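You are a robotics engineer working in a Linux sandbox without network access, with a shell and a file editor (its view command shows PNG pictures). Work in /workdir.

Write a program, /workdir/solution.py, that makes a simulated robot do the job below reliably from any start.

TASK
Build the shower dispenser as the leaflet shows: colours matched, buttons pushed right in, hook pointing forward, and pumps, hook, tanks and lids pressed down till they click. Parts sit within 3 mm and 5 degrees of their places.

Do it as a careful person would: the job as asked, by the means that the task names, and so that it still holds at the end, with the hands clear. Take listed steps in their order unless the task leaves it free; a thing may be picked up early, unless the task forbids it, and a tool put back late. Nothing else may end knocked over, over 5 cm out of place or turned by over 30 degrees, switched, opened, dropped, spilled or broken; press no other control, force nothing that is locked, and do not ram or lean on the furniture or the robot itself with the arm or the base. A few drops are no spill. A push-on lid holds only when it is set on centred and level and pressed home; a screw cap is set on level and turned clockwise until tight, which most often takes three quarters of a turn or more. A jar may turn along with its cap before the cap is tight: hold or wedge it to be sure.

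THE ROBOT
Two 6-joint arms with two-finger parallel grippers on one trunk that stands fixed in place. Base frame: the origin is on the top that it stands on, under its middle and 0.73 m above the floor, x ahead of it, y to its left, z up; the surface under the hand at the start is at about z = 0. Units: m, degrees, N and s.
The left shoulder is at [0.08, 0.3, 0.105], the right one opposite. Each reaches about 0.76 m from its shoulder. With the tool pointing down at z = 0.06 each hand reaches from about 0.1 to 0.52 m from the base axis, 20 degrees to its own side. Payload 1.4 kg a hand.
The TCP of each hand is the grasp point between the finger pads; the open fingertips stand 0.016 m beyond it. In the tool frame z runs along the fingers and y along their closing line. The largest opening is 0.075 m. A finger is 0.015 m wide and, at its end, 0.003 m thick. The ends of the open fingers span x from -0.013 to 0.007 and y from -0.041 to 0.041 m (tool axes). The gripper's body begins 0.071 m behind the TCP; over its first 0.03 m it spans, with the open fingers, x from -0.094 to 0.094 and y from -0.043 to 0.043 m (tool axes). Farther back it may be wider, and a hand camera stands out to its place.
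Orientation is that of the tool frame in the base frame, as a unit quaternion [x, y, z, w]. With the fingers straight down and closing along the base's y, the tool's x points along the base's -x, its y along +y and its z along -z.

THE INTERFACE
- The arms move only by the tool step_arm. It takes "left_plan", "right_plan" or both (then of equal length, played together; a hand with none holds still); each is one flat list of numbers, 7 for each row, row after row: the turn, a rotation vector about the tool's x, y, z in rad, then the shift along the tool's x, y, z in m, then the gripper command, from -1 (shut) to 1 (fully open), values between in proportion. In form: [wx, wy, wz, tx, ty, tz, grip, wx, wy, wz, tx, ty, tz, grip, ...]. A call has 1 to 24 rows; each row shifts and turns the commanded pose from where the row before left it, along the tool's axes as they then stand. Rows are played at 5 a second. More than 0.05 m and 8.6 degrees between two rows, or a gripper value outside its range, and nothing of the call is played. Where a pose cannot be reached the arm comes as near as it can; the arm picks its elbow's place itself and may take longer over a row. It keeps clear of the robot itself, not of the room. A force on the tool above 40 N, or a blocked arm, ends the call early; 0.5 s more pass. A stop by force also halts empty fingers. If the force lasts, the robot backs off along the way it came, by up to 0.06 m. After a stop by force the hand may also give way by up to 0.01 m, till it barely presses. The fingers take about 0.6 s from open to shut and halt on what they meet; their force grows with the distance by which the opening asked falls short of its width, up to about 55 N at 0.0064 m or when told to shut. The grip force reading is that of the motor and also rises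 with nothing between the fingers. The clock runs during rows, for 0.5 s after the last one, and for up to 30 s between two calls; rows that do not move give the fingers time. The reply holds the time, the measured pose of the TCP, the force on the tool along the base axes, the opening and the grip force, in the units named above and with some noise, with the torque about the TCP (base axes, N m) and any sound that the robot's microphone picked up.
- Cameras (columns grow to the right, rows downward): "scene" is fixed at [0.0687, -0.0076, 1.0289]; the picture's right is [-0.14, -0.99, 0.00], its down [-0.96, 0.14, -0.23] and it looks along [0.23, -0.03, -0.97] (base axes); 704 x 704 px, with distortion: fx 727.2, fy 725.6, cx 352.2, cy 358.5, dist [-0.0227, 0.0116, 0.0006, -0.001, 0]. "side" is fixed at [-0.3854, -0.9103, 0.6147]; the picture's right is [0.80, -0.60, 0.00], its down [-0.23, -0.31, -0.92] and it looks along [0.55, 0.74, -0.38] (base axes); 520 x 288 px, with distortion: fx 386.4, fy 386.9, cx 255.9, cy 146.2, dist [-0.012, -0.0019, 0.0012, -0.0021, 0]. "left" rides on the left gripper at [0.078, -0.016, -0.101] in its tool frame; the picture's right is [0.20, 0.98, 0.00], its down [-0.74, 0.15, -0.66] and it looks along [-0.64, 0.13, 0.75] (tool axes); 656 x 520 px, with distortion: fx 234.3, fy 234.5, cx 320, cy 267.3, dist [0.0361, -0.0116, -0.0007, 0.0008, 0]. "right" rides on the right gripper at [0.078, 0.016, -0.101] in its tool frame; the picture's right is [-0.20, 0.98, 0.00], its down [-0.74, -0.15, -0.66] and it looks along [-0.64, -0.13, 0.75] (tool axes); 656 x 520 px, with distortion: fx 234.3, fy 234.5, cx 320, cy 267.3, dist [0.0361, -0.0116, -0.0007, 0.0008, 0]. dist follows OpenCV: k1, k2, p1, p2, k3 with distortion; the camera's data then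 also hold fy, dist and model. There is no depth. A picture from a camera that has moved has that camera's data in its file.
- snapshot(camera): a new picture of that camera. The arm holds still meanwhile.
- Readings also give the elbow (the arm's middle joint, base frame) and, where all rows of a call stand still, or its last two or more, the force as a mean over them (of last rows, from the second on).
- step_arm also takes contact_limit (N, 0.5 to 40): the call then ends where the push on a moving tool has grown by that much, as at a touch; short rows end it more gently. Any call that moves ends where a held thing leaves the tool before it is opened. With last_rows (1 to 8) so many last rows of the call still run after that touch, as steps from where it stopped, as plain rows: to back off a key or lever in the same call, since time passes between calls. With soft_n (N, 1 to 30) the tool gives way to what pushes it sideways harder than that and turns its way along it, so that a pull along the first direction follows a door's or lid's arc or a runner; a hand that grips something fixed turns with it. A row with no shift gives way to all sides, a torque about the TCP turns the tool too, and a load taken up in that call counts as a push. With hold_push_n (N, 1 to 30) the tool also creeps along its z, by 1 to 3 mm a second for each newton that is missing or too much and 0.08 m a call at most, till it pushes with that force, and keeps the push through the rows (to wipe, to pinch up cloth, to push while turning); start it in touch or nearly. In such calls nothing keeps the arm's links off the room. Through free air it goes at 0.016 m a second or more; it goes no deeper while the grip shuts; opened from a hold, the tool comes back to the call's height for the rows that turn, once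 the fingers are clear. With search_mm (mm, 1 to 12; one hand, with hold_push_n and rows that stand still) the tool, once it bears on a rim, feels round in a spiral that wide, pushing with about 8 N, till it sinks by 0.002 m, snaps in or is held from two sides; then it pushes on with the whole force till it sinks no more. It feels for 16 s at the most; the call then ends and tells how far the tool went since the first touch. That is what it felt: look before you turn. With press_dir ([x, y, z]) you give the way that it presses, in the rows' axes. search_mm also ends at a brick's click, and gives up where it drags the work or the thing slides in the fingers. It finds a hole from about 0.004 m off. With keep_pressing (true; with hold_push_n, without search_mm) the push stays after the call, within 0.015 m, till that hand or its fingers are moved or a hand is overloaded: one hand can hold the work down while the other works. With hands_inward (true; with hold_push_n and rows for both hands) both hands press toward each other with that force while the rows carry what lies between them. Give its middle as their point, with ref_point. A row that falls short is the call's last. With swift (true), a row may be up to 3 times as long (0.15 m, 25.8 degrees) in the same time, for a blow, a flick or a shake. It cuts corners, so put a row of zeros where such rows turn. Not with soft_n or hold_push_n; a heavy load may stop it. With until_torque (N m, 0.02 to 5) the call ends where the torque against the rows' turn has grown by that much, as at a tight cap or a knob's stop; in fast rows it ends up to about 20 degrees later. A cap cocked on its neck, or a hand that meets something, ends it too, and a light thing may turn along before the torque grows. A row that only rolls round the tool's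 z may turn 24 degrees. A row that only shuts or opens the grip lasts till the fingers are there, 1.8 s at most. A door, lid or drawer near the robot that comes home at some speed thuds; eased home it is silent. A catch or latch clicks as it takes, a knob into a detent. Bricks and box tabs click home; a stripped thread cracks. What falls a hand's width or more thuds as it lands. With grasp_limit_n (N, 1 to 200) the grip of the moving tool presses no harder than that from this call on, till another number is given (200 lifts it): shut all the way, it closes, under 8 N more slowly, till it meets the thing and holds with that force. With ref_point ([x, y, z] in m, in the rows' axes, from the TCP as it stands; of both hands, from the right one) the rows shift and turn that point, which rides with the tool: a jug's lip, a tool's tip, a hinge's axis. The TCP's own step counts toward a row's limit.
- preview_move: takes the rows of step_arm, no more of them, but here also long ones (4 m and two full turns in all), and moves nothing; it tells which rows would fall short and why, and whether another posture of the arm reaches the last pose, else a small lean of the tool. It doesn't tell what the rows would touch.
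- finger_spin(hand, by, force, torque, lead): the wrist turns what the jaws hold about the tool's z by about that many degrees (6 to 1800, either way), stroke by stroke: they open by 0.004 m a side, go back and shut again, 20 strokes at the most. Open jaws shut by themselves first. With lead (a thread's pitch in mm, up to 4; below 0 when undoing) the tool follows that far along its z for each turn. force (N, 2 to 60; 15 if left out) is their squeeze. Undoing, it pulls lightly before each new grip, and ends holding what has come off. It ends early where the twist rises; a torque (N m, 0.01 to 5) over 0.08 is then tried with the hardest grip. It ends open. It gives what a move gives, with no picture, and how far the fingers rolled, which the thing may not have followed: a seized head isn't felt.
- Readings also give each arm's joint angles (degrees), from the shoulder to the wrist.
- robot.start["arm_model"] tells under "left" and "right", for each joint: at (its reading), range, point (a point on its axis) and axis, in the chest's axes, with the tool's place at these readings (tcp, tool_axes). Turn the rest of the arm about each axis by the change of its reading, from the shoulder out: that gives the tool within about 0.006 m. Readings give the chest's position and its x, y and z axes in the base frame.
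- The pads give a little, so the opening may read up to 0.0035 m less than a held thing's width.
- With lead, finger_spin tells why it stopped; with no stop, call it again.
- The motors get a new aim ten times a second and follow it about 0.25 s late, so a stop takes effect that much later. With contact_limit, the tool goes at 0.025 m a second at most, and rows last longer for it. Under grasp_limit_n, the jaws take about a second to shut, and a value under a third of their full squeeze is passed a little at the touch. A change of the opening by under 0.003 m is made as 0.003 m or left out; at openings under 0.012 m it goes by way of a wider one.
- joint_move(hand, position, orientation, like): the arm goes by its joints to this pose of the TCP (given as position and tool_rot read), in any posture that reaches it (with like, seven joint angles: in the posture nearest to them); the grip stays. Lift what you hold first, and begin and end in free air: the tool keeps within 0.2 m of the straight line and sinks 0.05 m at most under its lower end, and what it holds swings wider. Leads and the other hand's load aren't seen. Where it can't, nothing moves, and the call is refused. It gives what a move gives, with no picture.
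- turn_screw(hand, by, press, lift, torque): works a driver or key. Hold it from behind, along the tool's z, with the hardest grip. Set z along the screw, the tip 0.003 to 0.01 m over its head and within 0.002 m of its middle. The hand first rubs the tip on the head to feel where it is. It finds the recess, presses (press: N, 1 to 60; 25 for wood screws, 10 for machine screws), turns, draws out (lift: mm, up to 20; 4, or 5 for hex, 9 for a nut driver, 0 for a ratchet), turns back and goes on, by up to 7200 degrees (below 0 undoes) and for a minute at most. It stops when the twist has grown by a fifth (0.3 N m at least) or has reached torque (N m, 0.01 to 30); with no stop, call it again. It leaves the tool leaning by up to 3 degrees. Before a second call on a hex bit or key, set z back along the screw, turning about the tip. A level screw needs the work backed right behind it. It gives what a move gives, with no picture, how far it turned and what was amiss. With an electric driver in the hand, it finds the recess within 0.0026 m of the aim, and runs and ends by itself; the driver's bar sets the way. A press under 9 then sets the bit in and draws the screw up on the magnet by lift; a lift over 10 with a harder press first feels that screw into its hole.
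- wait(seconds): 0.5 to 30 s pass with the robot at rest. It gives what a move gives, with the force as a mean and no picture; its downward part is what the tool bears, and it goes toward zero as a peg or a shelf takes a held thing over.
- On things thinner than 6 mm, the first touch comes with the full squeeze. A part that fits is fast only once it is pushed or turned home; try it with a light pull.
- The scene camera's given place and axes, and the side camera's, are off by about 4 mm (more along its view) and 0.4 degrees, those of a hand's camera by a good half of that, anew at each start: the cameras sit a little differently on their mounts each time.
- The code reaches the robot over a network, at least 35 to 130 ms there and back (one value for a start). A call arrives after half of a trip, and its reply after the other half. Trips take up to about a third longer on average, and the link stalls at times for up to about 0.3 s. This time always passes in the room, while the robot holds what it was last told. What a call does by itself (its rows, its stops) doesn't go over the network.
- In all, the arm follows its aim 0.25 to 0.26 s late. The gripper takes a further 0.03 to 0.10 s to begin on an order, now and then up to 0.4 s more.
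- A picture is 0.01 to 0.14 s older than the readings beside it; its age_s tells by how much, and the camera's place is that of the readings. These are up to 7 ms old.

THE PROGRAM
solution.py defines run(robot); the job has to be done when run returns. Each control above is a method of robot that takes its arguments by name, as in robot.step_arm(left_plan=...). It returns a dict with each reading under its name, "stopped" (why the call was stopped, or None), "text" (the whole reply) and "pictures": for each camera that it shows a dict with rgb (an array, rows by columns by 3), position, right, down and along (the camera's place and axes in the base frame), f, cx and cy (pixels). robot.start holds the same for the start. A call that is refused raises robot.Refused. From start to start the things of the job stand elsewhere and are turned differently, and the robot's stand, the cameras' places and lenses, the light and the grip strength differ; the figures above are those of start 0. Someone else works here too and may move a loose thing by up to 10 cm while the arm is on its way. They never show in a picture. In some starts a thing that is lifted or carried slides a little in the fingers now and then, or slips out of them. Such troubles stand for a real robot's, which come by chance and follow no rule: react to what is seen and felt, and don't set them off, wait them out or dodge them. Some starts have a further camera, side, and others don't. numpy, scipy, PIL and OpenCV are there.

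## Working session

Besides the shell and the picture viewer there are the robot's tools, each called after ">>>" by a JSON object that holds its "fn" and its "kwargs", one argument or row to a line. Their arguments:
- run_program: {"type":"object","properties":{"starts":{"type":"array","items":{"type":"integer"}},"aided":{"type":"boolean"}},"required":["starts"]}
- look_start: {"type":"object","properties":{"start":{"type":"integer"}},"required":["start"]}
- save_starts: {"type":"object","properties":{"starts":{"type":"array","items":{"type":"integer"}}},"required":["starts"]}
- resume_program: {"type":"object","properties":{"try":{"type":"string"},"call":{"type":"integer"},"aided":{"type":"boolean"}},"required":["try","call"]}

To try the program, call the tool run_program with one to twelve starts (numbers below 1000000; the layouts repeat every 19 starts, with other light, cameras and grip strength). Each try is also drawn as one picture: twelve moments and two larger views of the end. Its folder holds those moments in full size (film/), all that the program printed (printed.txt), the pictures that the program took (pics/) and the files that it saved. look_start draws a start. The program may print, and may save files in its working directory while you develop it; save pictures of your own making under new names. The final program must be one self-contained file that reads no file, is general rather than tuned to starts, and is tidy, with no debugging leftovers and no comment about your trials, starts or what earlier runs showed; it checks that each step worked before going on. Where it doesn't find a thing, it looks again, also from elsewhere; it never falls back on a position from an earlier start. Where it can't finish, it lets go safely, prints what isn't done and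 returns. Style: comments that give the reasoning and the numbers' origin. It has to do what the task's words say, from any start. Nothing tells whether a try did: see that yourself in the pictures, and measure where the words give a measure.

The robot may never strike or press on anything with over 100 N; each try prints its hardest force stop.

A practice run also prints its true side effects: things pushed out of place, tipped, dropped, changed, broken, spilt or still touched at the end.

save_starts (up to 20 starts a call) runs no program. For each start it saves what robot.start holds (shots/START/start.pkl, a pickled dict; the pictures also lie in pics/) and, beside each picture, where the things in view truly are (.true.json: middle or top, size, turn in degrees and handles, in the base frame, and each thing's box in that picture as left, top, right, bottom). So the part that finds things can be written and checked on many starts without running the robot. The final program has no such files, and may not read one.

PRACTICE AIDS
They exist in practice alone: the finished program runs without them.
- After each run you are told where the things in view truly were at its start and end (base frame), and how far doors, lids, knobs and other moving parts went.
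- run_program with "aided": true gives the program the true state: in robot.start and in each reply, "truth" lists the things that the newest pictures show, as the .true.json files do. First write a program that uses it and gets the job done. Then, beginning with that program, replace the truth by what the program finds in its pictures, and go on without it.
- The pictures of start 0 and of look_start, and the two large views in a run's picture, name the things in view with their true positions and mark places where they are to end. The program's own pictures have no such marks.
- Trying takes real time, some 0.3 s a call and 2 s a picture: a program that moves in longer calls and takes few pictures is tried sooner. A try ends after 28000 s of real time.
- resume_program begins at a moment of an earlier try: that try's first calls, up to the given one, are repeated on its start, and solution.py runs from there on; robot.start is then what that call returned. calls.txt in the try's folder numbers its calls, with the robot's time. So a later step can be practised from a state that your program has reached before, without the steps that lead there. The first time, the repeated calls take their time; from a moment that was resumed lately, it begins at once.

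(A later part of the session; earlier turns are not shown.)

View /workdir/v/a.png

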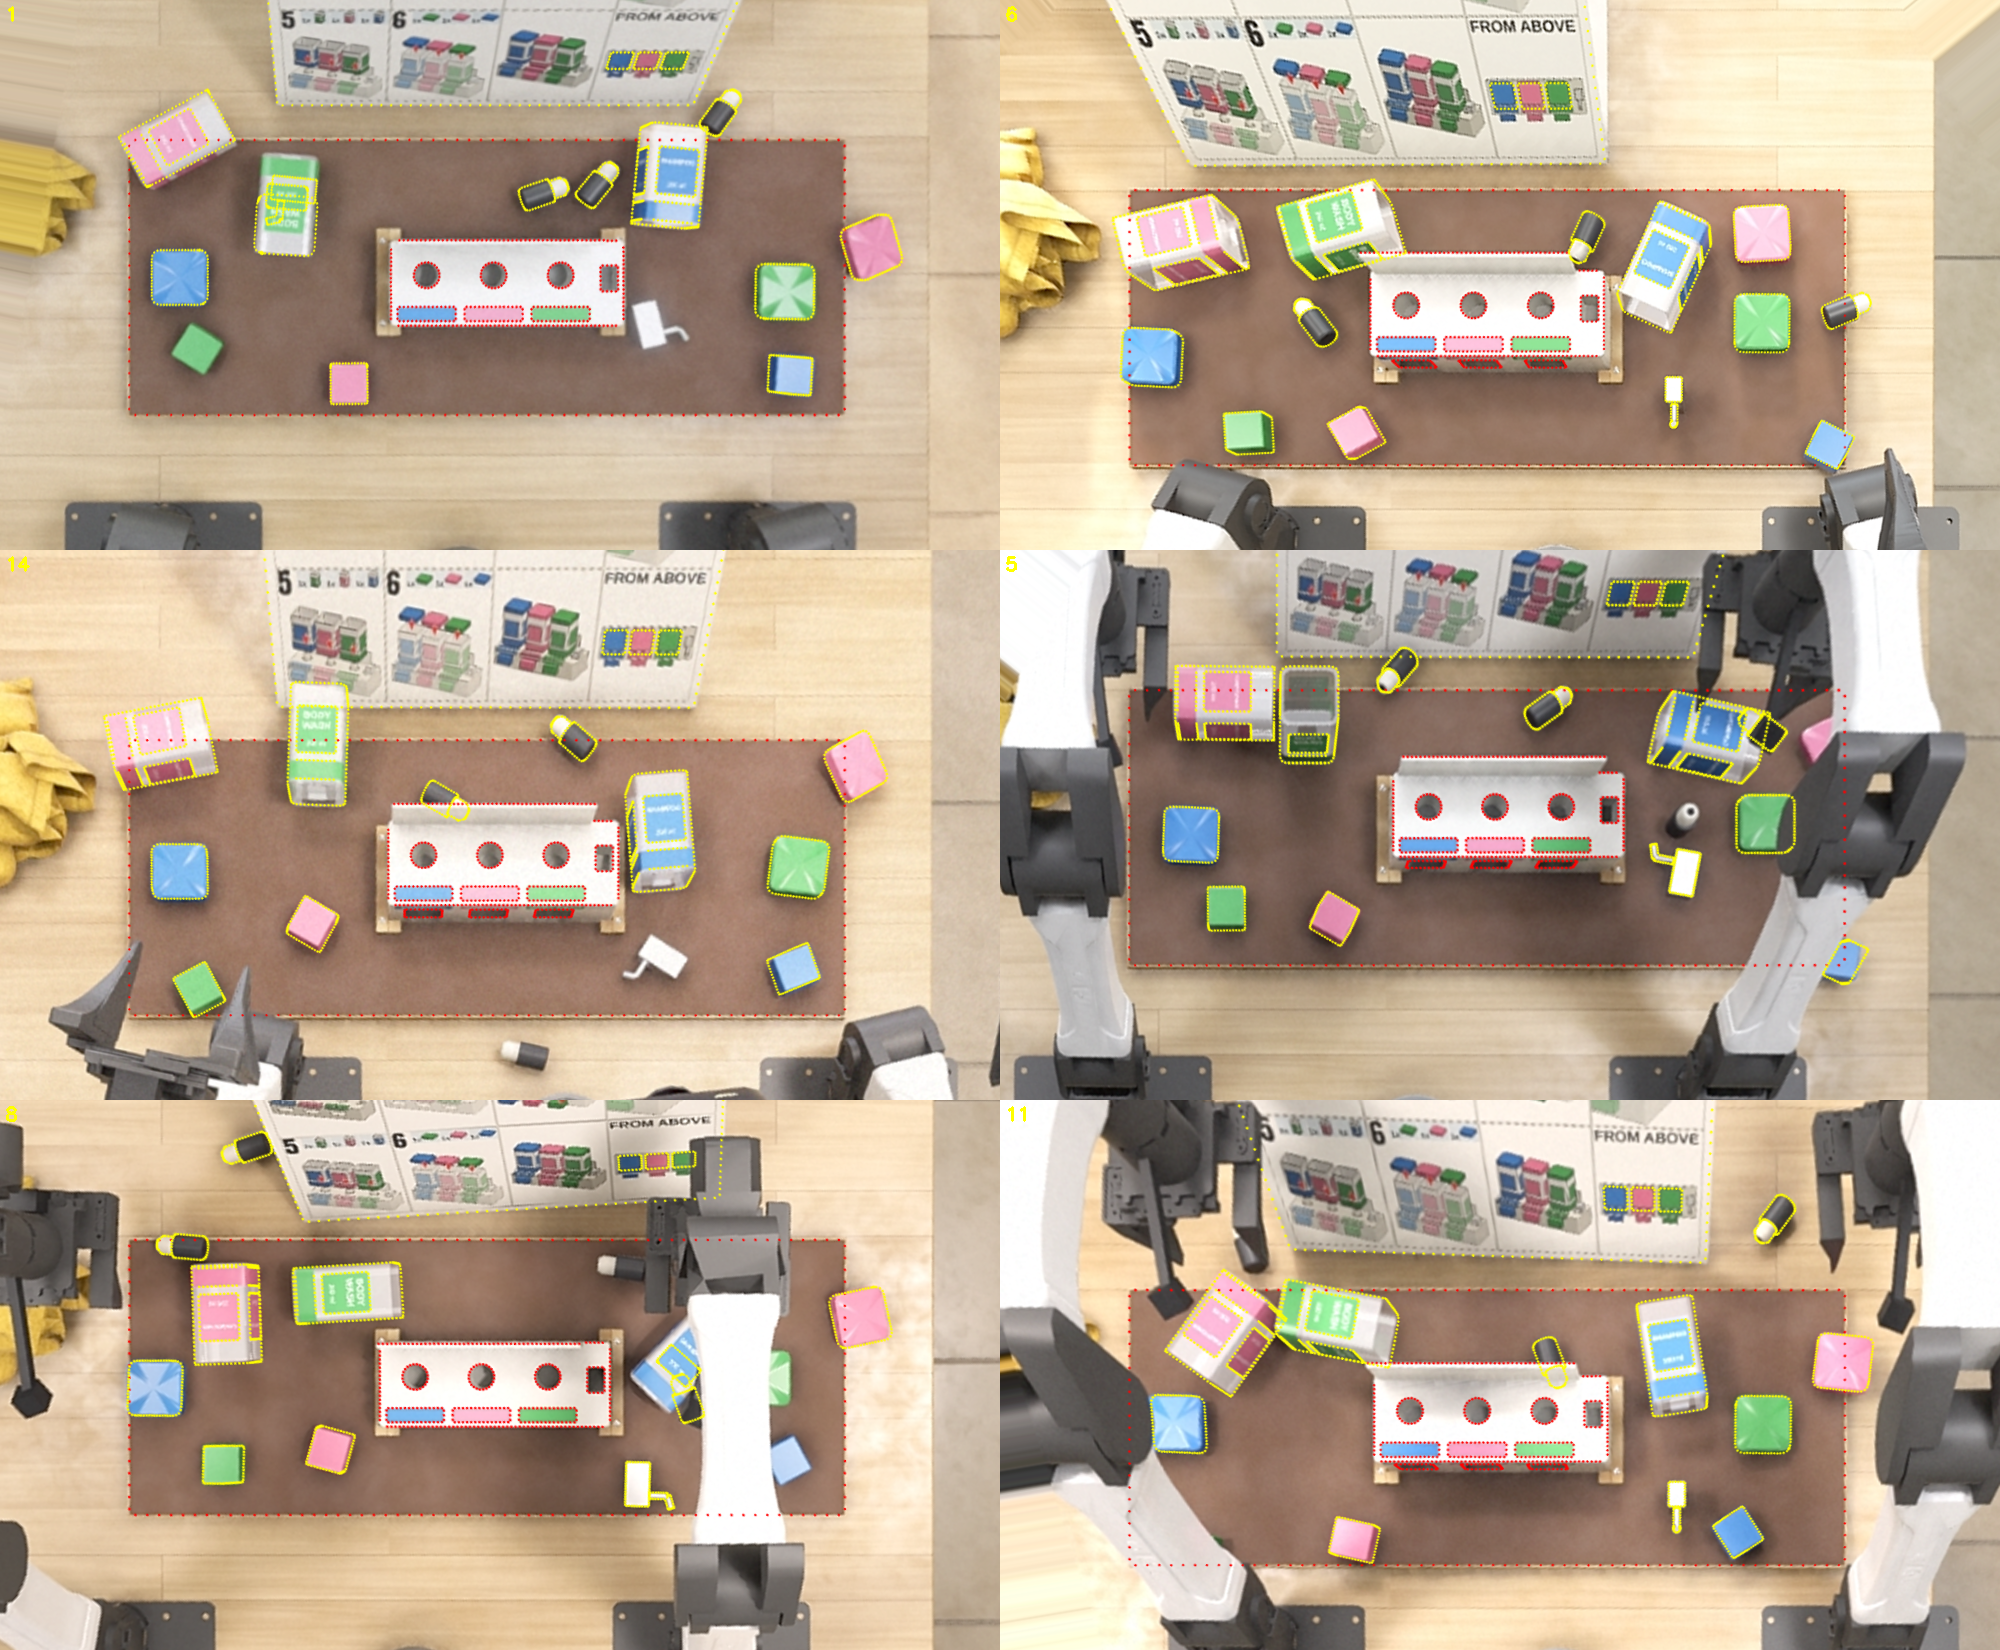

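```bash
cd /workdir; wc -l src/* dev/*.py; cat src/a_geometry.py src/b_shapes.py
```

```text
  139 src/a_geometry.py
  192 src/b_shapes.py
  244 src/c_vision.py
  108 src/d_space.py
  102 src/e_kit.py
  168 src/f_bench.py
   15 dev/cam0.py
  101 dev/fit0.py
  104 dev/kin0.py
   16 dev/load.py
    8 dev/mont.py
   45 dev/rob1.py
   12 dev/t1.py
   10 dev/t10.py
   14 dev/t11.py
    7 dev/t12.py
    8 dev/t13.py
   28 dev/t14.py
   22 dev/t15.py
   50 dev/t16.py
   20 dev/t17.py
   28 dev/t18.py
   35 dev/t2.py
   16 dev/t3.py
   15 dev/t4.py
   48 dev/t5.py
   49 dev/t5b.py
   24 dev/t6.py
   13 dev/t7.py
   16 dev/t8.py
   51 dev/t9.py
 1708 total
import itertools
from dataclasses import dataclass

import cv2
import numpy as np
from scipy.sparse.csgraph import dijkstra
from scipy.spatial import ConvexHull
from scipy.spatial.transform import Rotation

MM, DEG = 0.001, np.pi / 180
X, Y, Z = np.eye(3)


# --------------------------------------------------------------------------
# Rigid motions. Poses are 4 x 4 matrices; all of these also take stacks.
# --------------------------------------------------------------------------

def rigid(turn=np.eye(3), place=np.zeros(3)):
    turn, place = np.asarray(turn, float), np.asarray(place, float)
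    pose = np.zeros(np.broadcast_shapes(turn.shape[:-2], place.shape[:-1]) + (4, 4))
    pose[..., :3, :3], pose[..., :3, 3], pose[..., 3, 3] = turn, place, 1
    return pose


def shift(by):
    return rigid(place=by)


def spin(vector):
    """The pose that turns by a rotation vector."""
    vector = np.asarray(vector, float)
    turn = Rotation.from_rotvec(vector.reshape(-1, 3)).as_matrix()
    return rigid(turn.reshape(vector.shape[:-1] + (3, 3)))


def about(axis, angle):
    return spin(np.multiply.outer(angle, axis))


def inverse(pose):
    turn = np.swapaxes(pose[..., :3, :3], -1, -2)
    return rigid(turn, -(turn @ pose[..., :3, 3:])[..., 0])


def twist(six):
    """The pose of a rotation vector and a shift, given as six numbers."""
    six = np.asarray(six, float)
    return shift(six[..., 3:]) @ spin(six[..., :3])


def untwist(pose):
    vector = Rotation.from_matrix(pose[..., :3, :3].reshape(-1, 3, 3)).as_rotvec()
    return np.concatenate([vector.reshape(pose.shape[:-2] + (3,)), pose[..., :3, 3]], -1)


def carry(pose, points):
    """Points (n x 3) of a frame, as seen from outside it."""
    return points @ np.swapaxes(pose[..., :3, :3], -1, -2) + pose[..., None, :3, 3]


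def length(vectors):
    return np.linalg.norm(vectors, axis=-1)


def unit(vectors):
    vectors = np.asarray(vectors, float)
    return vectors / (length(vectors)[..., None] + 1e-12)


def apart(a, b):
    """The distance and the angle between two poses."""
    step = untwist(inverse(a) @ b)
    return length(step[..., 3:]), length(step[..., :3])


def spread(degrees, millimetres):
    """Standard deviations of a pose, from one or three numbers of each kind."""
    return np.r_[np.broadcast_to(degrees, 3) * DEG, np.broadcast_to(millimetres, 3) * MM]


# --------------------------------------------------------------------------
# The arms. Joints: base yaw, shoulder, elbow, wrist pitch, wrist tilt, roll,
# signed alike for both arms. The lengths are those of robot.start["arm_model"].
# --------------------------------------------------------------------------

SIDE = {"left": 1, "right": -1}
OTHER = {"left": "right", "right": "left"}
SHOULDER_OUT, UPPER_ARM, FOREARM, WRIST = 0.020, 0.264, 0.2522, 0.074
FOREARM_BEND = 13.76 * DEG
TOOL = np.array([0.044, 0, 0.1663])  # the TCP, from where the tilt and roll axes cross
# The base could swing farther, but there is no work behind the robot.
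LOWEST = np.array([-125, -88, 2, -88, -88, -118]) * DEG
HIGHEST = np.array([125, 118, 175, 88, 88, 118]) * DEG
FULL_GAP = 0.075


def arm_base(hand):
    return np.array([0.06, 0.3 * SIDE[hand], 0.105])


def links(hand, q):
    """The frames of the upper arm, forearm, wrist and tool at joint angles q."""
    q = np.asarray(q, float)
    upper = (shift(arm_base(hand)) @ about(Z, q[..., 0]) @ shift(SHOULDER_OUT * X)
             @ about(Y, q[..., 1]))
    fore = upper @ shift(UPPER_ARM * Z) @ about(Y, q[..., 2] - FOREARM_BEND)
    wrist = fore @ shift(FOREARM * Z) @ about(Y, q[..., 3] + FOREARM_BEND)
    tool = wrist @ shift(WRIST * Z) @ about(X, q[..., 4]) @ about(Z, q[..., 5]) @ shift(TOOL)
    return upper, fore, wrist, tool


def forward(hand, q):
    return links(hand, q)[3]


def solve(hand, pose):
    """Joint angles, elbow up, for tool poses; NaN where the arm is too short."""
    turn = pose[..., :3, :3]
    crossing = pose[..., :3, 3] - turn @ TOOL - arm_base(hand)
    yaw = np.arctan2(crossing[..., 1], crossing[..., 0])
    cos, sin = np.cos(yaw)[..., None], np.sin(yaw)[..., None]
    outward = cos * turn[..., 0, :] + sin * turn[..., 1, :]
    sideways = cos * turn[..., 1, :] - sin * turn[..., 0, :]
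    pitch = (np.arctan2(outward[..., 2], turn[..., 2, 2]) + np.pi / 2) % (2 * np.pi) - np.pi / 2
    tilt = -np.arcsin(np.clip(sideways[..., 2], -1, 1))
    roll = np.arctan2(sideways[..., 0], sideways[..., 1])
    out = length(crossing[..., :2]) - SHOULDER_OUT - WRIST * np.sin(pitch)
    up = crossing[..., 2] - WRIST * np.cos(pitch)
    bend = (out ** 2 + up ** 2 - UPPER_ARM ** 2 - FOREARM ** 2) / (2 * UPPER_ARM * FOREARM)
    bend = np.arccos(np.where(abs(bend) <= 1, bend, np.nan))
    shoulder = np.arctan2(out, up) - np.arctan2(FOREARM * np.sin(bend),
                                                UPPER_ARM + FOREARM * np.cos(bend))
    elbow = bend + FOREARM_BEND
    return np.stack([yaw, shoulder, elbow, pitch - shoulder - elbow, tilt, roll], -1)


def jacobian(hand, q):
    """The tool's twist, in its own axes, for a small turn of each joint."""
    return untwist(inverse(forward(hand, q)) @ forward(hand, q + 1e-5 * np.eye(6))).T / 1e-5


# --------------------------------------------------------------------------
# Shapes of the kit, as edges to look for. Sizes are in mm, measured from
# close-ups. In every part's frame z is up and -x the front when it is built in.
# --------------------------------------------------------------------------

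COLOURS = ("blue", "pink", "green")
LOOKS = COLOURS + ("light", "dark", "grey", "black", "white", "brown", "yellow")


class Shape:
    """Sample points on edges, each with the look of its inner side, and convex solids."""

    def __init__(self, spacing):
        self.spacing, self.rows, self.solids, self.corners = spacing, [], [], np.zeros((0, 3))

    def edge(self, a, b, look, face, inward=None, hidden=(0, 0, 0)):
        """Seen while `face` is turned to the camera and `hidden` is not."""
        a, b = np.asarray(a, float), np.asarray(b, float)
        along, count = unit(b - a), max(1, round(length(b - a) / self.spacing))
        inward = np.cross(face, along) if inward is None else inward
        for share in (np.arange(count) + 0.5) / count:
            self.rows.append([*(a + share * (b - a)) * MM, *along, *unit(inward), *face, *hidden,
                              LOOKS.index(look)])

    def patch(self, outline, look):
        """A flat mark; its outline runs anticlockwise as seen from outside."""
        face = unit(np.cross(outline[1] - outline[0], outline[2] - outline[1]))
        for a, b in zip(outline, np.roll(outline, -1, 0)):
            self.edge(a, b, look, face)

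    def solid(self, points, look=None, where=lambda middle: True):
        """A convex solid: it hides what is behind it, and shows its silhouette."""
        hull = ConvexHull(points)
        self.solids.append(np.unique(hull.equations.round(6), axis=0) * [1, 1, 1, MM])
        self.corners = np.vstack([self.corners, points[hull.vertices] * MM])
        for corners, plane, beside in zip(hull.simplices, hull.equations, hull.neighbors):
            for k, other in enumerate(hull.equations[beside, :3]):
                a, b = points[np.delete(corners, k)]
                if look and plane[:3] @ other < 0.9999 and where((a + b) / 2):
                    self.edge(a, b, look, plane[:3], -plane[:3] - other, other)

    def finish(self):
        table = np.array(self.rows).reshape(-1, 16)
        self.points, self.along, self.inward, self.face, self.hidden = np.hsplit(table[:, :15], 5)
        self.look = table[:, 15].astype(int)
        return self

    @staticmethod
    def joined(members):
        """One shape made of several, each at its pose."""
        whole = Shape(0)
        for shape, pose in members:
            ways = [way @ pose[:3, :3].T for way in (shape.along, shape.inward, shape.face, shape.hidden)]
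            whole.rows += list(np.hstack([carry(pose, shape.points), *ways, shape.look[:, None]]))
            whole.solids += [planes @ inverse(pose) for planes in shape.solids]
        return whole.finish()


def ring(radius, z, sides=24):
    angle = np.arange(sides) * 2 * np.pi / sides
    return np.c_[radius * np.cos(angle), radius * np.sin(angle), np.full(sides, z)]


def rounded(half, radius, z):
    """A square with round corners."""
    angle = np.array([0, 30, 60, 90]) * DEG
    return np.array([[(half - radius) * sx + radius * np.cos(a + k * np.pi / 2),
                      (half - radius) * sy + radius * np.sin(a + k * np.pi / 2), z]
                     for k, (sx, sy) in enumerate([(1, 1), (-1, 1), (-1, -1), (1, -1)])
                     for a in angle])


def oblong(middle, u, v):
    return np.array([middle - u - v, middle + u - v, middle + u + v, middle - u + v])


def block(low, high):
    return np.array(list(itertools.product(*zip(low, high))), float)


def rod(a, b, radius):
    along = unit(np.subtract(b, a))
    circle = ring(radius, 0, 12) @ np.array([Y, np.cross(along, Y), along])
    return np.vstack([circle + a, circle + b])


def pump_shape():
    shape = Shape(3)
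    shape.solid(np.vstack([ring(10.3, -23), ring(11.8, -21), ring(11.8, 6.3)]), "black")
    shape.solid(np.vstack([ring(9, 6.3), ring(9, 18.5), ring(5, 23)]), "white")
    return shape.finish()


def button_shape(colour):
    shape = Shape(3)
    half = np.array([19.0, 18.0, 11.0])
    shape.solid(np.vstack([block(cut - half, half - cut) for cut in 1.2 * (1 - np.eye(3))]), colour)
    return shape.finish()


def lid_shape(colour):
    shape = Shape(3)
    shape.solid(np.vstack([rounded(27, 7.5, -3), rounded(27, 7.5, 7), rounded(24.5, 5, 9)]), colour)
    shape.solid(np.vstack([rounded(21, 4, -9), rounded(23, 4, -3)]))
    return shape.finish()


def tank_shape(colour):
    """Clear walls, with a band round the foot and a label on every side."""
    shape = Shape(4)
    band = (-45.3, -27.5)
    shape.solid(np.vstack([rounded(27, 7, -47.5), rounded(27, 7, 47.5)]), "grey",
                where=lambda middle: not band[0] < middle[2] < band[1])
    for out in (X, Y, -X, -Y):
        side = np.cross(Z, out)
        shape.patch(oblong(27.2 * out + 2.5 * Z, 19 * side, 22.5 * Z), colour)
        for z, inward in zip(band, (Z, -Z)):
            middle = 27.2 * out + z * Z
            shape.edge(middle - 20 * side, middle + 20 * side, colour, out, inward)
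    return shape.finish()


def hook_shape():
    """A chrome block, whose upright faces mirror the board, and its wire."""
    shape = Shape(2.5)
    shape.solid(block([-12, -8, -22], [12, 8, 22]))
    for out in (Y, -Y):
        shape.patch(oblong(8 * out, 11.8 * np.cross(Z, out), 21.8 * Z), "grey")
    shape.patch(oblong(22 * Z, 11.8 * X, 7.8 * Y), "grey")
    shape.solid(rod([-12, 0, 12], [-30, 0, 12], 3.2), "grey")
    shape.solid(rod([-30, 0, 12], [-34, 0, 24], 3.2), "grey")
    return shape.finish()


# The body's frame lies on the table under the middle of its outline.
BOARD_TOP, DECK, FRONT, PLATE_TOP = 12, 62, -40.5, 102
BAY = {"blue": 77, "pink": 13, "green": -51}  # y of each colour's column
HOLE_X, SLOT, WINDOW_Z = 7.5, np.array([4.5, -97.5, DECK]), 37.8


def body_shape():
    shape = Shape(4)
    for colour, y in BAY.items():
        shape.patch(oblong(np.array([-29.5, y, DECK]), 6.8 * X, 27.8 * Y), colour)
        shape.patch(ring(12.35, DECK) + [HOLE_X, y, 0], "dark")
        shape.patch(oblong(np.array([FRONT, y, WINDOW_Z]), -18.4 * Y, 11.1 * Z), "dark")
    shape.patch(oblong(SLOT, 12.3 * X, 8.35 * Y), "dark")
    shape.edge([-40.7, 106, DECK], [-40.7, -106, DECK], "light", Z)
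    shape.edge([-36, -111.1, DECK], [36, -111.1, DECK], "light", Z)
    shape.edge([34, 111.1, DECK], [-36, 111.1, DECK], "light", Z)
    shape.edge([40.6, -106, DECK], [40.6, -86, DECK], "light", Z)
    shape.edge([40.5, -85, 101.6], [40.5, 107, 101.6], "grey", Z)
    shape.solid(block([FRONT, -111, BOARD_TOP], [40.5, 111, DECK]))
    shape.solid(block([36.5, -85, DECK], [40.5, 107, 101.6]))
    # The board's outline, far out, steadies the tilt of a view.
    shape.spacing = 12
    shape.patch(block([-133.4, -345.3, 0], [142.3, 371.2, 11.4])[[1, 5, 7, 3]], "brown")
    return shape.finish()


def leaflet_shape():
    """The card in its own frame: it stands on the y axis and faces -x."""
    shape = Shape(10)
    shape.patch(oblong(152 * Z, -210 * Y, 151 * Z), "grey")
    shape.solid(block([0, -210, 0], [3, 210, 304]))
    shape.spacing = 4
    for colour, y in zip(COLOURS, (-122, -148, -174)):  # the lids in the plan view
        shape.patch(oblong(np.array([0, y, 69]), -11 * Y, 12 * Z), colour)
    return shape.finish()


def finger_shape(gap):
    """Both fingers in the tool frame, as their own camera sees them."""
    shape = Shape(2)
    to_camera = unit([0.6, 0, -0.8])
    for side in (1, -1):
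        def at(x, y, z):
            return np.array([x, side * (y + gap / MM / 2), z])
        shape.edge(at(5.7, 3.1, 15), at(5.8, 7.5, -11), "dark", to_camera, -side * Y)
        shape.edge(at(5.8, 7.5, -11), at(6, 21.6, -45), "dark", to_camera, -side * Y)
        for _ in range(3):
            shape.edge(at(5.7, 0.6, 16.2), at(5.7, 2.2, 16.2), "dark", to_camera, -Z)
        shape.edge(at(-9, -0.15, 12), at(-38, 1.05, -21), "dark", to_camera, side * Y)
        for corners in ([(5.7, 0, 16.2), (5.7, 3, 16.2), (-6, 0, 16.2), (-6, 3, 16.2),
                         (6, 0, -11), (6, 7.5, -11), (-29, 0, -11), (-29, 7.5, -11)],
                        [(6, 0, -11), (6, 7.5, -11), (-29, 0, -11), (-29, 7.5, -11),
                         (7, 2, -68), (7, 30, -62), (-75, 2, -62), (-75, 30, -62)]):
            shape.solid(np.array([at(*corner) for corner in corners]))
    shape.solid(block([-95, -70, -110], [10, 70, -64]))
    return shape.finish()
```

```bash
cd /workdir; cat src/c_vision.py src/d_space.py
```

```text
# --------------------------------------------------------------------------
# Vision: fitting a shape's edges to pictures.
# --------------------------------------------------------------------------

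def soft(value, width):
    return 1 / (1 + np.exp(np.clip(-value / width, -20, 20)))


def sample(image, pixels):
    """Bilinear look-up of an n x m array of pixels."""
    return cv2.remap(image, pixels.astype(np.float32), None, cv2.INTER_LINEAR,
                     borderMode=cv2.BORDER_REPLICATE)


def given_pose(picture):
    axes = np.array([picture["right"], picture["down"], picture["along"]]).T
    return rigid(Rotation.from_matrix(axes).as_matrix(), picture["position"])


class View:
    """A picture, its camera's pose, and how much each pixel has each look."""

    def __init__(self, picture, pose, solids=()):
        self.pose, self.solids = pose, list(solids)
        self.rgb = picture["rgb"].astype(np.float32)
        self.focal = np.array([picture["f"], picture.get("fy", picture["f"])])
        self.centre = np.array([picture["cx"], picture["cy"]])
        self.lens = np.array(picture.get("dist", np.zeros(5)), float)
        self.size = np.array(self.rgb.shape[1::-1])
        # Ratios of the channels stay put when the light changes. As logarithms
        # (red / green, blue / green), the board is at (0.31, -0.16).
        red, green, blue = np.log(cv2.GaussianBlur(self.rgb, (0, 0), 0.7) + 8).transpose(2, 0, 1)
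        u, v, level = red - green, blue - green, (red + green + blue) / 3
        board = (abs(u - 0.31) < 0.12) & (abs(v + 0.16) < 0.12) & (abs(level - 4.45) < 0.45)
        middle = 4.5
        if board.mean() > 0.02:
            u, v = u - np.median(u[board]) + 0.31, v - np.median(v[board]) - 0.16
            middle = np.median(level[board])
        colours = [soft(np.minimum(v - u - 0.3, -u - 0.12), 0.05),
                   soft(np.minimum(u - 0.17, 2 * v - 0.07), 0.04),
                   soft(np.minimum(-u, -v) - 0.13, 0.04)]
        grey = soft(0.23 - u + v, 0.05) * (1 - np.max(colours, 0))
        bright = soft(level - middle - 0.2, 0.1)
        brown = soft(u - 0.22, 0.03) * soft(-v, 0.03) * soft(middle + 0.5 - level, 0.1)
        self.looks = np.array(colours + [2 * level, -2 * level, grey, grey * (1 - bright),
                                         grey * bright, brown, soft(-v - 0.8, 0.05)], np.float32)

    def project(self, points):
        local = (points - self.pose[:3, 3]) @ self.pose[:3, :3]
        flat = local[..., :2] / np.maximum(local[..., 2:], 0.01)
        x, y = flat[..., 0], flat[..., 1]
        k1, k2, p1, p2, k3 = self.lens
        r2 = np.minimum(x * x + y * y, 3.6)  # the lens model folds back beyond the corners
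        gain = 1 + r2 * (k1 + r2 * (k2 + r2 * k3))
        bent = np.stack([x * gain + 2 * p1 * x * y + p2 * (r2 + 2 * x * x),
                         y * gain + 2 * p2 * x * y + p1 * (r2 + 2 * y * y)], -1)
        return bent * self.focal + self.centre

    def at_height(self, pixels, z):
        """Where the rays of these pixels meet a level plane."""
        flat = cv2.undistortPoints(((pixels - self.centre) / self.focal).reshape(-1, 1, 2),
                                   np.eye(3), self.lens)[:, 0]
        rays = np.c_[flat, np.ones(len(flat))] @ self.pose[:3, :3].T
        eye = self.pose[:3, 3]
        return eye + rays * ((z - eye[2]) / np.minimum(rays[:, 2], -1e-3))[:, None]

    def scale(self, point):
        """Pixels per metre at a point."""
        return self.focal[0] / max((point - self.pose[:3, 3]) @ self.pose[:3, 2], 0.03)

    def outline(self, corners):
        """A mask of what a convex thing with these corners covers."""
        pairs = np.array(list(itertools.combinations(corners, 2)))
        points = np.linspace(pairs[:, 0], pairs[:, 1], 12).reshape(-1, 3)
        points = points[unit(points - self.pose[:3, 3]) @ self.pose[:3, 2] > 0.3]
        mask = np.zeros(self.size[::-1], np.uint8)
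        if len(points) > 2:
            cv2.fillConvexPoly(mask, cv2.convexHull(np.rint(self.project(points)).astype(np.int32)), 1)
        return mask

    def blobs(self, look, z, allowed):
        """Patches of a look, laid on a level plane: their points and areas."""
        mask = (self.looks[LOOKS.index(look)] > 0.5).astype(np.uint8) & allowed
        mask = cv2.morphologyEx(mask, cv2.MORPH_OPEN, np.ones((3, 3), np.uint8))
        for contour in cv2.findContours(mask, cv2.RETR_EXTERNAL, cv2.CHAIN_APPROX_NONE)[0]:
            points = self.at_height(contour[:, 0].astype(float), z)
            yield points, cv2.contourArea(points[:, :2].astype(np.float32))

    def sees(self, points, solids=()):
        """Which points are in the picture, with no solid in front of them."""
        pixels, eye = self.project(points), self.pose[:3, 3]
        seen = ((pixels > 3) & (pixels < self.size - 4)).all(1)
        seen &= (points - eye) @ self.pose[:3, 2] > 0.02
        for planes in self.solids + list(solids):
            start = planes[:, :3] @ eye + planes[:, 3]
            rate = (points[seen] - eye) @ planes[:, :3].T
            share = -start / np.where(abs(rate) < 1e-12, 1e-12, rate)
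            enter = np.where(rate < 0, share, 0).max(1)
            leave = np.where(rate >= 0, share, 1).min(1)
            seen[seen] = np.maximum(enter, 0) >= np.minimum(leave, 1)
        return seen

    def edges(self, shape, pose, solids=()):
        """The edge samples in sight: numbers, points, pixels and inward normals."""
        to_eye = unit(carry(inverse(pose), self.pose[None, :3, 3]) - shape.points)
        least = np.where(shape.hidden.any(1), 0, 0.15)  # marks blur at a grazing angle
        index = np.flatnonzero(((shape.face * to_eye).sum(1) > least)
                               & ((shape.hidden * to_eye).sum(1) <= 0))
        points = carry(pose, shape.points[index])
        seen = self.sees(points, list(solids) + placed(shape, pose, -0.4 * MM))
        index, points = index[seen], points[seen]
        pixels = self.project(points)
        along, inward = (self.project(points + 1e-4 * way[index] @ pose[:3, :3].T) - pixels
                         for way in (shape.along, shape.inward))
        normals = unit(along[:, ::-1] * [-1, 1])
        return index, points, pixels, normals * np.sign((normals * inward).sum(1))[:, None]

    def contrast(self, looks, pixels, normals, reach):
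        """How much more of its look lies inside each edge than outside it."""
        inner, outer = (np.clip(np.rint(pixels + way * reach * normals), 0, self.size - 1).astype(int)
                        for way in (1, -1))
        return np.clip(self.looks[looks, inner[..., 1], inner[..., 0]]
                       - self.looks[looks, outer[..., 1], outer[..., 0]], -0.5, 1)

    def search(self, looks, pixels, normals, reach):
        """The offset of the best edge along each normal, and its strength (0 to 1)."""
        offsets = np.arange(-round(2 * reach), round(2 * reach) + 1) / 2
        line = pixels[:, None] + offsets[:, None] * normals[:, None]
        across = normals[:, None]
        step = length(sample(self.rgb, line + across / 2) - sample(self.rgb, line - across / 2))
        match = sum(self.contrast(looks[:, None], line, across, r) for r in (1.6, 2.8)) / 2
        strength = np.clip(1.3 * match, 0, 1) * np.minimum(1.3 * step / (step + 10), 1)
        peak = (step[:, 1:-1] >= step[:, 2:]) & (step[:, 1:-1] > step[:, :-2])
        strength = strength[:, 1:-1] * peak
        best = (strength * np.exp(-0.5 * (offsets[1:-1] / reach) ** 2)).argmax(1)
        row = np.arange(len(best))
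        a, b, c = (step[row, best + k] for k in range(3))
        fine = np.clip(0.5 * (a - c) / np.minimum(a - 2 * b + c, -1e-6), -1, 1)
        return offsets[best + 1] + fine / 2, strength[row, best]

    def slopes(self, points, normals, frame):
        """Pixels that each edge moves along its normal for a twist in `frame`."""
        local = (points - self.pose[:3, 3]) @ self.pose[:3, :3]
        pull = normals * self.focal / local[:, 2:]
        pull = np.c_[pull, -(pull * local[:, :2]).sum(1) / local[:, 2]]
        pull = pull @ self.pose[:3, :3].T @ frame[:3, :3]
        return np.c_[np.cross(carry(inverse(frame), points), pull), pull]


def placed(shape, pose, grow=1.5 * MM):
    """A shape's solids at a pose, as planes."""
    back = inverse(pose)
    return [planes @ back - [0, 0, 0, grow] for planes in shape.solids]


@dataclass
class Fit:
    pose: np.ndarray
    score: float        # the share of the edges in sight that were found in place
    count: int          # edge samples in sight
    weight: np.ndarray  # what the pictures tell of a twist in the fit's frame (1 / covariance)

    @property
    def merit(self):
        """Of two equal matches, the one that explains more edges is the likelier."""
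        return self.score * self.count ** 0.2


def fit(views, shape, guess, sigma, frame=None, solids=()):
    """The pose of a shape that is off `guess` by about `sigma`, a twist in `frame`."""
    frame = shift(guess[:3, 3]) if frame is None else frame
    local = inverse(frame) @ guess
    rng = np.random.default_rng(0)

    def sightings(six):
        pose = frame @ twist(six) @ local
        found = [(view, *view.edges(shape, pose, solids)) for view in views]
        return [entry for entry in found if len(entry[1])]

    def doubt(found, sigma):
        """By how many pixels the edges may be off."""
        return max([np.sqrt(((view.slopes(points, normals, frame) * sigma) ** 2).sum(1).mean())
                    for view, _, points, _, normals in found], default=0)

    # Far off, nearest edges mislead: draw poses and keep the best, in rounds.
    six, width = np.zeros(6), sigma
    found = sightings(six)
    for _ in range(7):
        off = doubt(found, width)
        if off < 1.5:
            break
        draws = six + width * np.r_[np.zeros((1, 6)), rng.normal(size=(300, 6))]
        poses, merit = frame @ twist(draws) @ local, -0.7 * ((draws / sigma) ** 2).sum(1)
        for view, index, _, _, normals in found:
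            pick = rng.permutation(len(index))[:200]
            pixels = view.project(carry(poses, shape.points[index[pick]]))
            for reach in (2, np.clip(off / 2, 3, 7)):
                merit += view.contrast(shape.look[index[pick]], pixels, normals[pick], reach).sum(1) / 2
        best = draws[np.argsort(-merit)[:15]]
        six, width = best[:7].mean(0), 0.25 * width + 0.75 * best.std(0)
        found = sightings(six)

    # Then Gauss-Newton on the distances to the edges, searching ever nearer.
    weight, hits = np.zeros((6, 6)), [np.zeros(0)]
    for reach in (6, 4, 3, 2.5, 2, 2):
        if not found:
            break
        reach = min(reach, 2 + 2 * doubt(found, sigma))
        slope, offset, strength = (np.concatenate(column) for column in zip(*[
            (view.slopes(points, normals, frame), *view.search(shape.look[index], pixels, normals, reach))
            for view, index, points, pixels, normals in found]))
        step = np.zeros(6)
        for _ in range(4):
            miss = offset - slope @ step
            trust = strength / (1 + (miss / (reach / 4)) ** 2) / (reach / 3) ** 2
            weight = slope.T @ (trust[:, None] * slope)
            step = np.linalg.solve(weight + np.diag(sigma ** -2.0),
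                                   slope.T @ (trust * offset) - six / sigma ** 2)
        hits = [strength * np.exp(-0.5 * ((offset - slope @ step) / 0.8) ** 2)]
        six = untwist(twist(step) @ twist(six))
        found = sightings(six)
    hits = hits[0]
    return Fit(frame @ twist(six) @ local, hits.sum() / max(len(hits), 1), len(hits), weight)


def sweep(view, shape, poses, span, solids=()):
    """Slide a shape over the table from each pose; the best places, likeliest first."""
    step = 3 * MM if max(span) < 0.06 else 5 * MM
    slides = np.stack(np.meshgrid(*(np.arange(-s, s + MM, step) for s in span)), -1).reshape(-1, 2)
    results = []
    for pose in poses:
        index, points, pixels, normals = view.edges(shape, pose, solids)
        if len(index) < 12:
            continue
        pick = np.unique(np.linspace(0, len(index) - 1, 90).astype(int))
        rates = np.array([view.project(points[pick] + MM * way) - pixels[pick] for way in (X, Y)]) / MM
        moved = pixels[pick] + np.tensordot(slides, rates, 1)
        reach = max(2, step * view.scale(pose[:3, 3]))
        merit = view.contrast(shape.look[index[pick]], moved, normals[pick], reach).mean(1)
        # Of two equal matches, the one that explains more edges is the likelier.
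        results.append((merit.max() * len(index) ** 0.3, shift([*slides[merit.argmax()], 0]) @ pose))
    return [pose for _, pose in sorted(results, key=lambda result: -result[0])]


# --------------------------------------------------------------------------
# Room to move: the arm is a set of balls, and everything else a set of boxes.
# --------------------------------------------------------------------------

def hand_balls():
    """Rows of x, y, z, radius in the tool frame, and which finger carries each ball."""
    rows = []
    # A finger is a wedge: z, its thickness there, and x of its slanting back edge.
    for z, thick, back in ((14.5, 3.3, -7), (7, 4.5, -14), (-2, 6, -21), (-11, 7.5, -29),
                           (-22, 12, -38), (-35, 17.5, -48), (-52, 25, -60)):
        radius = thick / 2
        rows += [(x, side * radius, z, radius, side) for side in (1, -1)
                 for x in np.linspace(back + radius, 6 - radius, 3)]
    # The rest is padded by 4 mm or more, as the pose is less sure far from the TCP.
    rows += [(x, y, -80, 21, 0) for x in (-78, -52, -27, -3) for y in (-26, 0, 26)]  # palm
    rows += [(-44, 0, z, 38, 0) for z in (-115, -145, -175)]                         # roll motor
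    rows += [(78, y, -101, 24, 0) for y in (-14, 14)]                                # camera
    rows += [(x, 0, -118, 22, 0) for x in (15, 45)]                                  # its stalk
    rows = np.array(rows)
    return rows[:, :4] * MM, rows[:, 4]


HAND_BALLS, FINGER_OF_BALL = hand_balls()
UPPER_BALLS = np.array([(0, 0, z, 0.045) for z in (0.02, 0.08, 0.14, 0.2, 0.26)])
FORE_BALLS = np.array([(0, 0, z, 0.045) for z in (0.1, 0.15, 0.2, 0.25)])
WRIST_BALLS = np.array([(x, 0, WRIST, 0.04) for x in (-0.045, 0, 0.045)])
LEVER = np.array([0.4, 0.4, 0.35, 0.25, 0.2, 0.1])  # about how far a radian moves the hand


def hand_points(gap):
    return HAND_BALLS[:, :3] + np.multiply.outer(np.multiply.outer(gap / 2, FINGER_OF_BALL), Y)


def box(low, high, frame=np.eye(4)):
    """A box, as its middle's pose and half sizes, from two corners in mm."""
    low, high = np.multiply(low, MM), np.multiply(high, MM)
    return frame @ shift((low + high) / 2), (high - low) / 2


def box_gaps(points, radii, boxes):
    """The least gap between sets of balls (... x n x 3) and each box: ... x boxes."""
    flat = np.ascontiguousarray(points.reshape(-1, 3).T, np.float32)
    back = inverse(np.array([pose for pose, _ in boxes])).astype(np.float32)
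    gaps = []
    for frame, (_, half) in zip(back, boxes):
        out = abs(frame[:3, :3] @ flat + frame[:3, 3:]) - half[:, None].astype(np.float32)
        gap = np.sqrt((np.maximum(out, 0) ** 2).sum(0)) + np.minimum(out.max(0), 0)
        gaps.append((gap.reshape(points.shape[:-1]) - radii).min(-1))
    return np.stack(gaps, -1)


def arm_gaps(hand, q, gap, boxes, load=np.zeros((0, 4))):
    """The gaps between an arm, with the balls it holds, and each box; last, its upper arm."""
    upper, fore, wrist, tool = links(hand, q)
    groups = [(tool, hand_points(gap)), (tool, load[:, :3]), (wrist, WRIST_BALLS[:, :3]),
              (fore, FORE_BALLS[:, :3])]
    points = np.concatenate([carry(frame, middles) for frame, middles in groups], -2)
    radii = np.concatenate([HAND_BALLS, load, WRIST_BALLS, FORE_BALLS])[:, 3]
    front = len(HAND_BALLS) + len(load)
    own = box_gaps(carry(inverse(upper), points[..., :front, :]), radii[:front],
                   [box([-45, -45, -30], [45, 45, 264])])
    return np.concatenate([box_gaps(points, radii, boxes), own], -1)


def limit_gap(q):
    """The angle left to the nearest joint limit; below zero if out of reach."""
    return np.nan_to_num(np.minimum(q - LOWEST, HIGHEST - q), nan=-1).min(-1)


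def route(hand, start, goal, gap, boxes, load, rng):
    """Joint waypoints from start to goal, or None: a roadmap whose edges are tried lazily."""
    def room(q):
        return arm_gaps(hand, q, gap, boxes, load).min(-1)

    def far(a, b):
        return length((a - b) * LEVER)

    ends = np.array([start, goal])
    at_ends = room(ends)

    def free(q):
        # 25 mm cover the sag and the corners that the lagging arm cuts. The ends may
        # have less, and from there the room must grow.
        need = (at_ends - 2 * MM + 0.1 * far(q[:, None], ends)).min(1)
        return room(q) >= np.minimum(need, 25 * MM)

    share = np.clip(rng.uniform(-0.3, 1.3, (500, 1)), 0, 1)
    noise = rng.normal([0, -0.6, -0.3, 0.3, 0, 0], 0.6, (500, 6)) * rng.uniform(0.1, 0.9, (500, 1))
    nodes = np.clip(start + share * (goal - start) + noise, LOWEST + 3 * DEG, HIGHEST - 3 * DEG)
    nodes = np.vstack([ends, nodes[free(nodes)][:120]])
    cost, tried = far(nodes[:, None], nodes) + 0.03, set()
    for _ in range(600):
        before = dijkstra(cost, indices=0, return_predecessors=True)[1]
        chain = [1]
        while chain[0] > 0:
            chain.insert(0, before[chain[0]])
        if chain[0] < 0:
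            break
        for a, b in set(zip(chain, chain[1:])) - tried:
            tried.add((a, b))
            if not free(np.linspace(nodes[a], nodes[b], int(cost[a, b] / 0.012))).all():
                cost[a, b] = cost[b, a] = np.inf
                break
        else:
            return nodes[chain]
    return None
```

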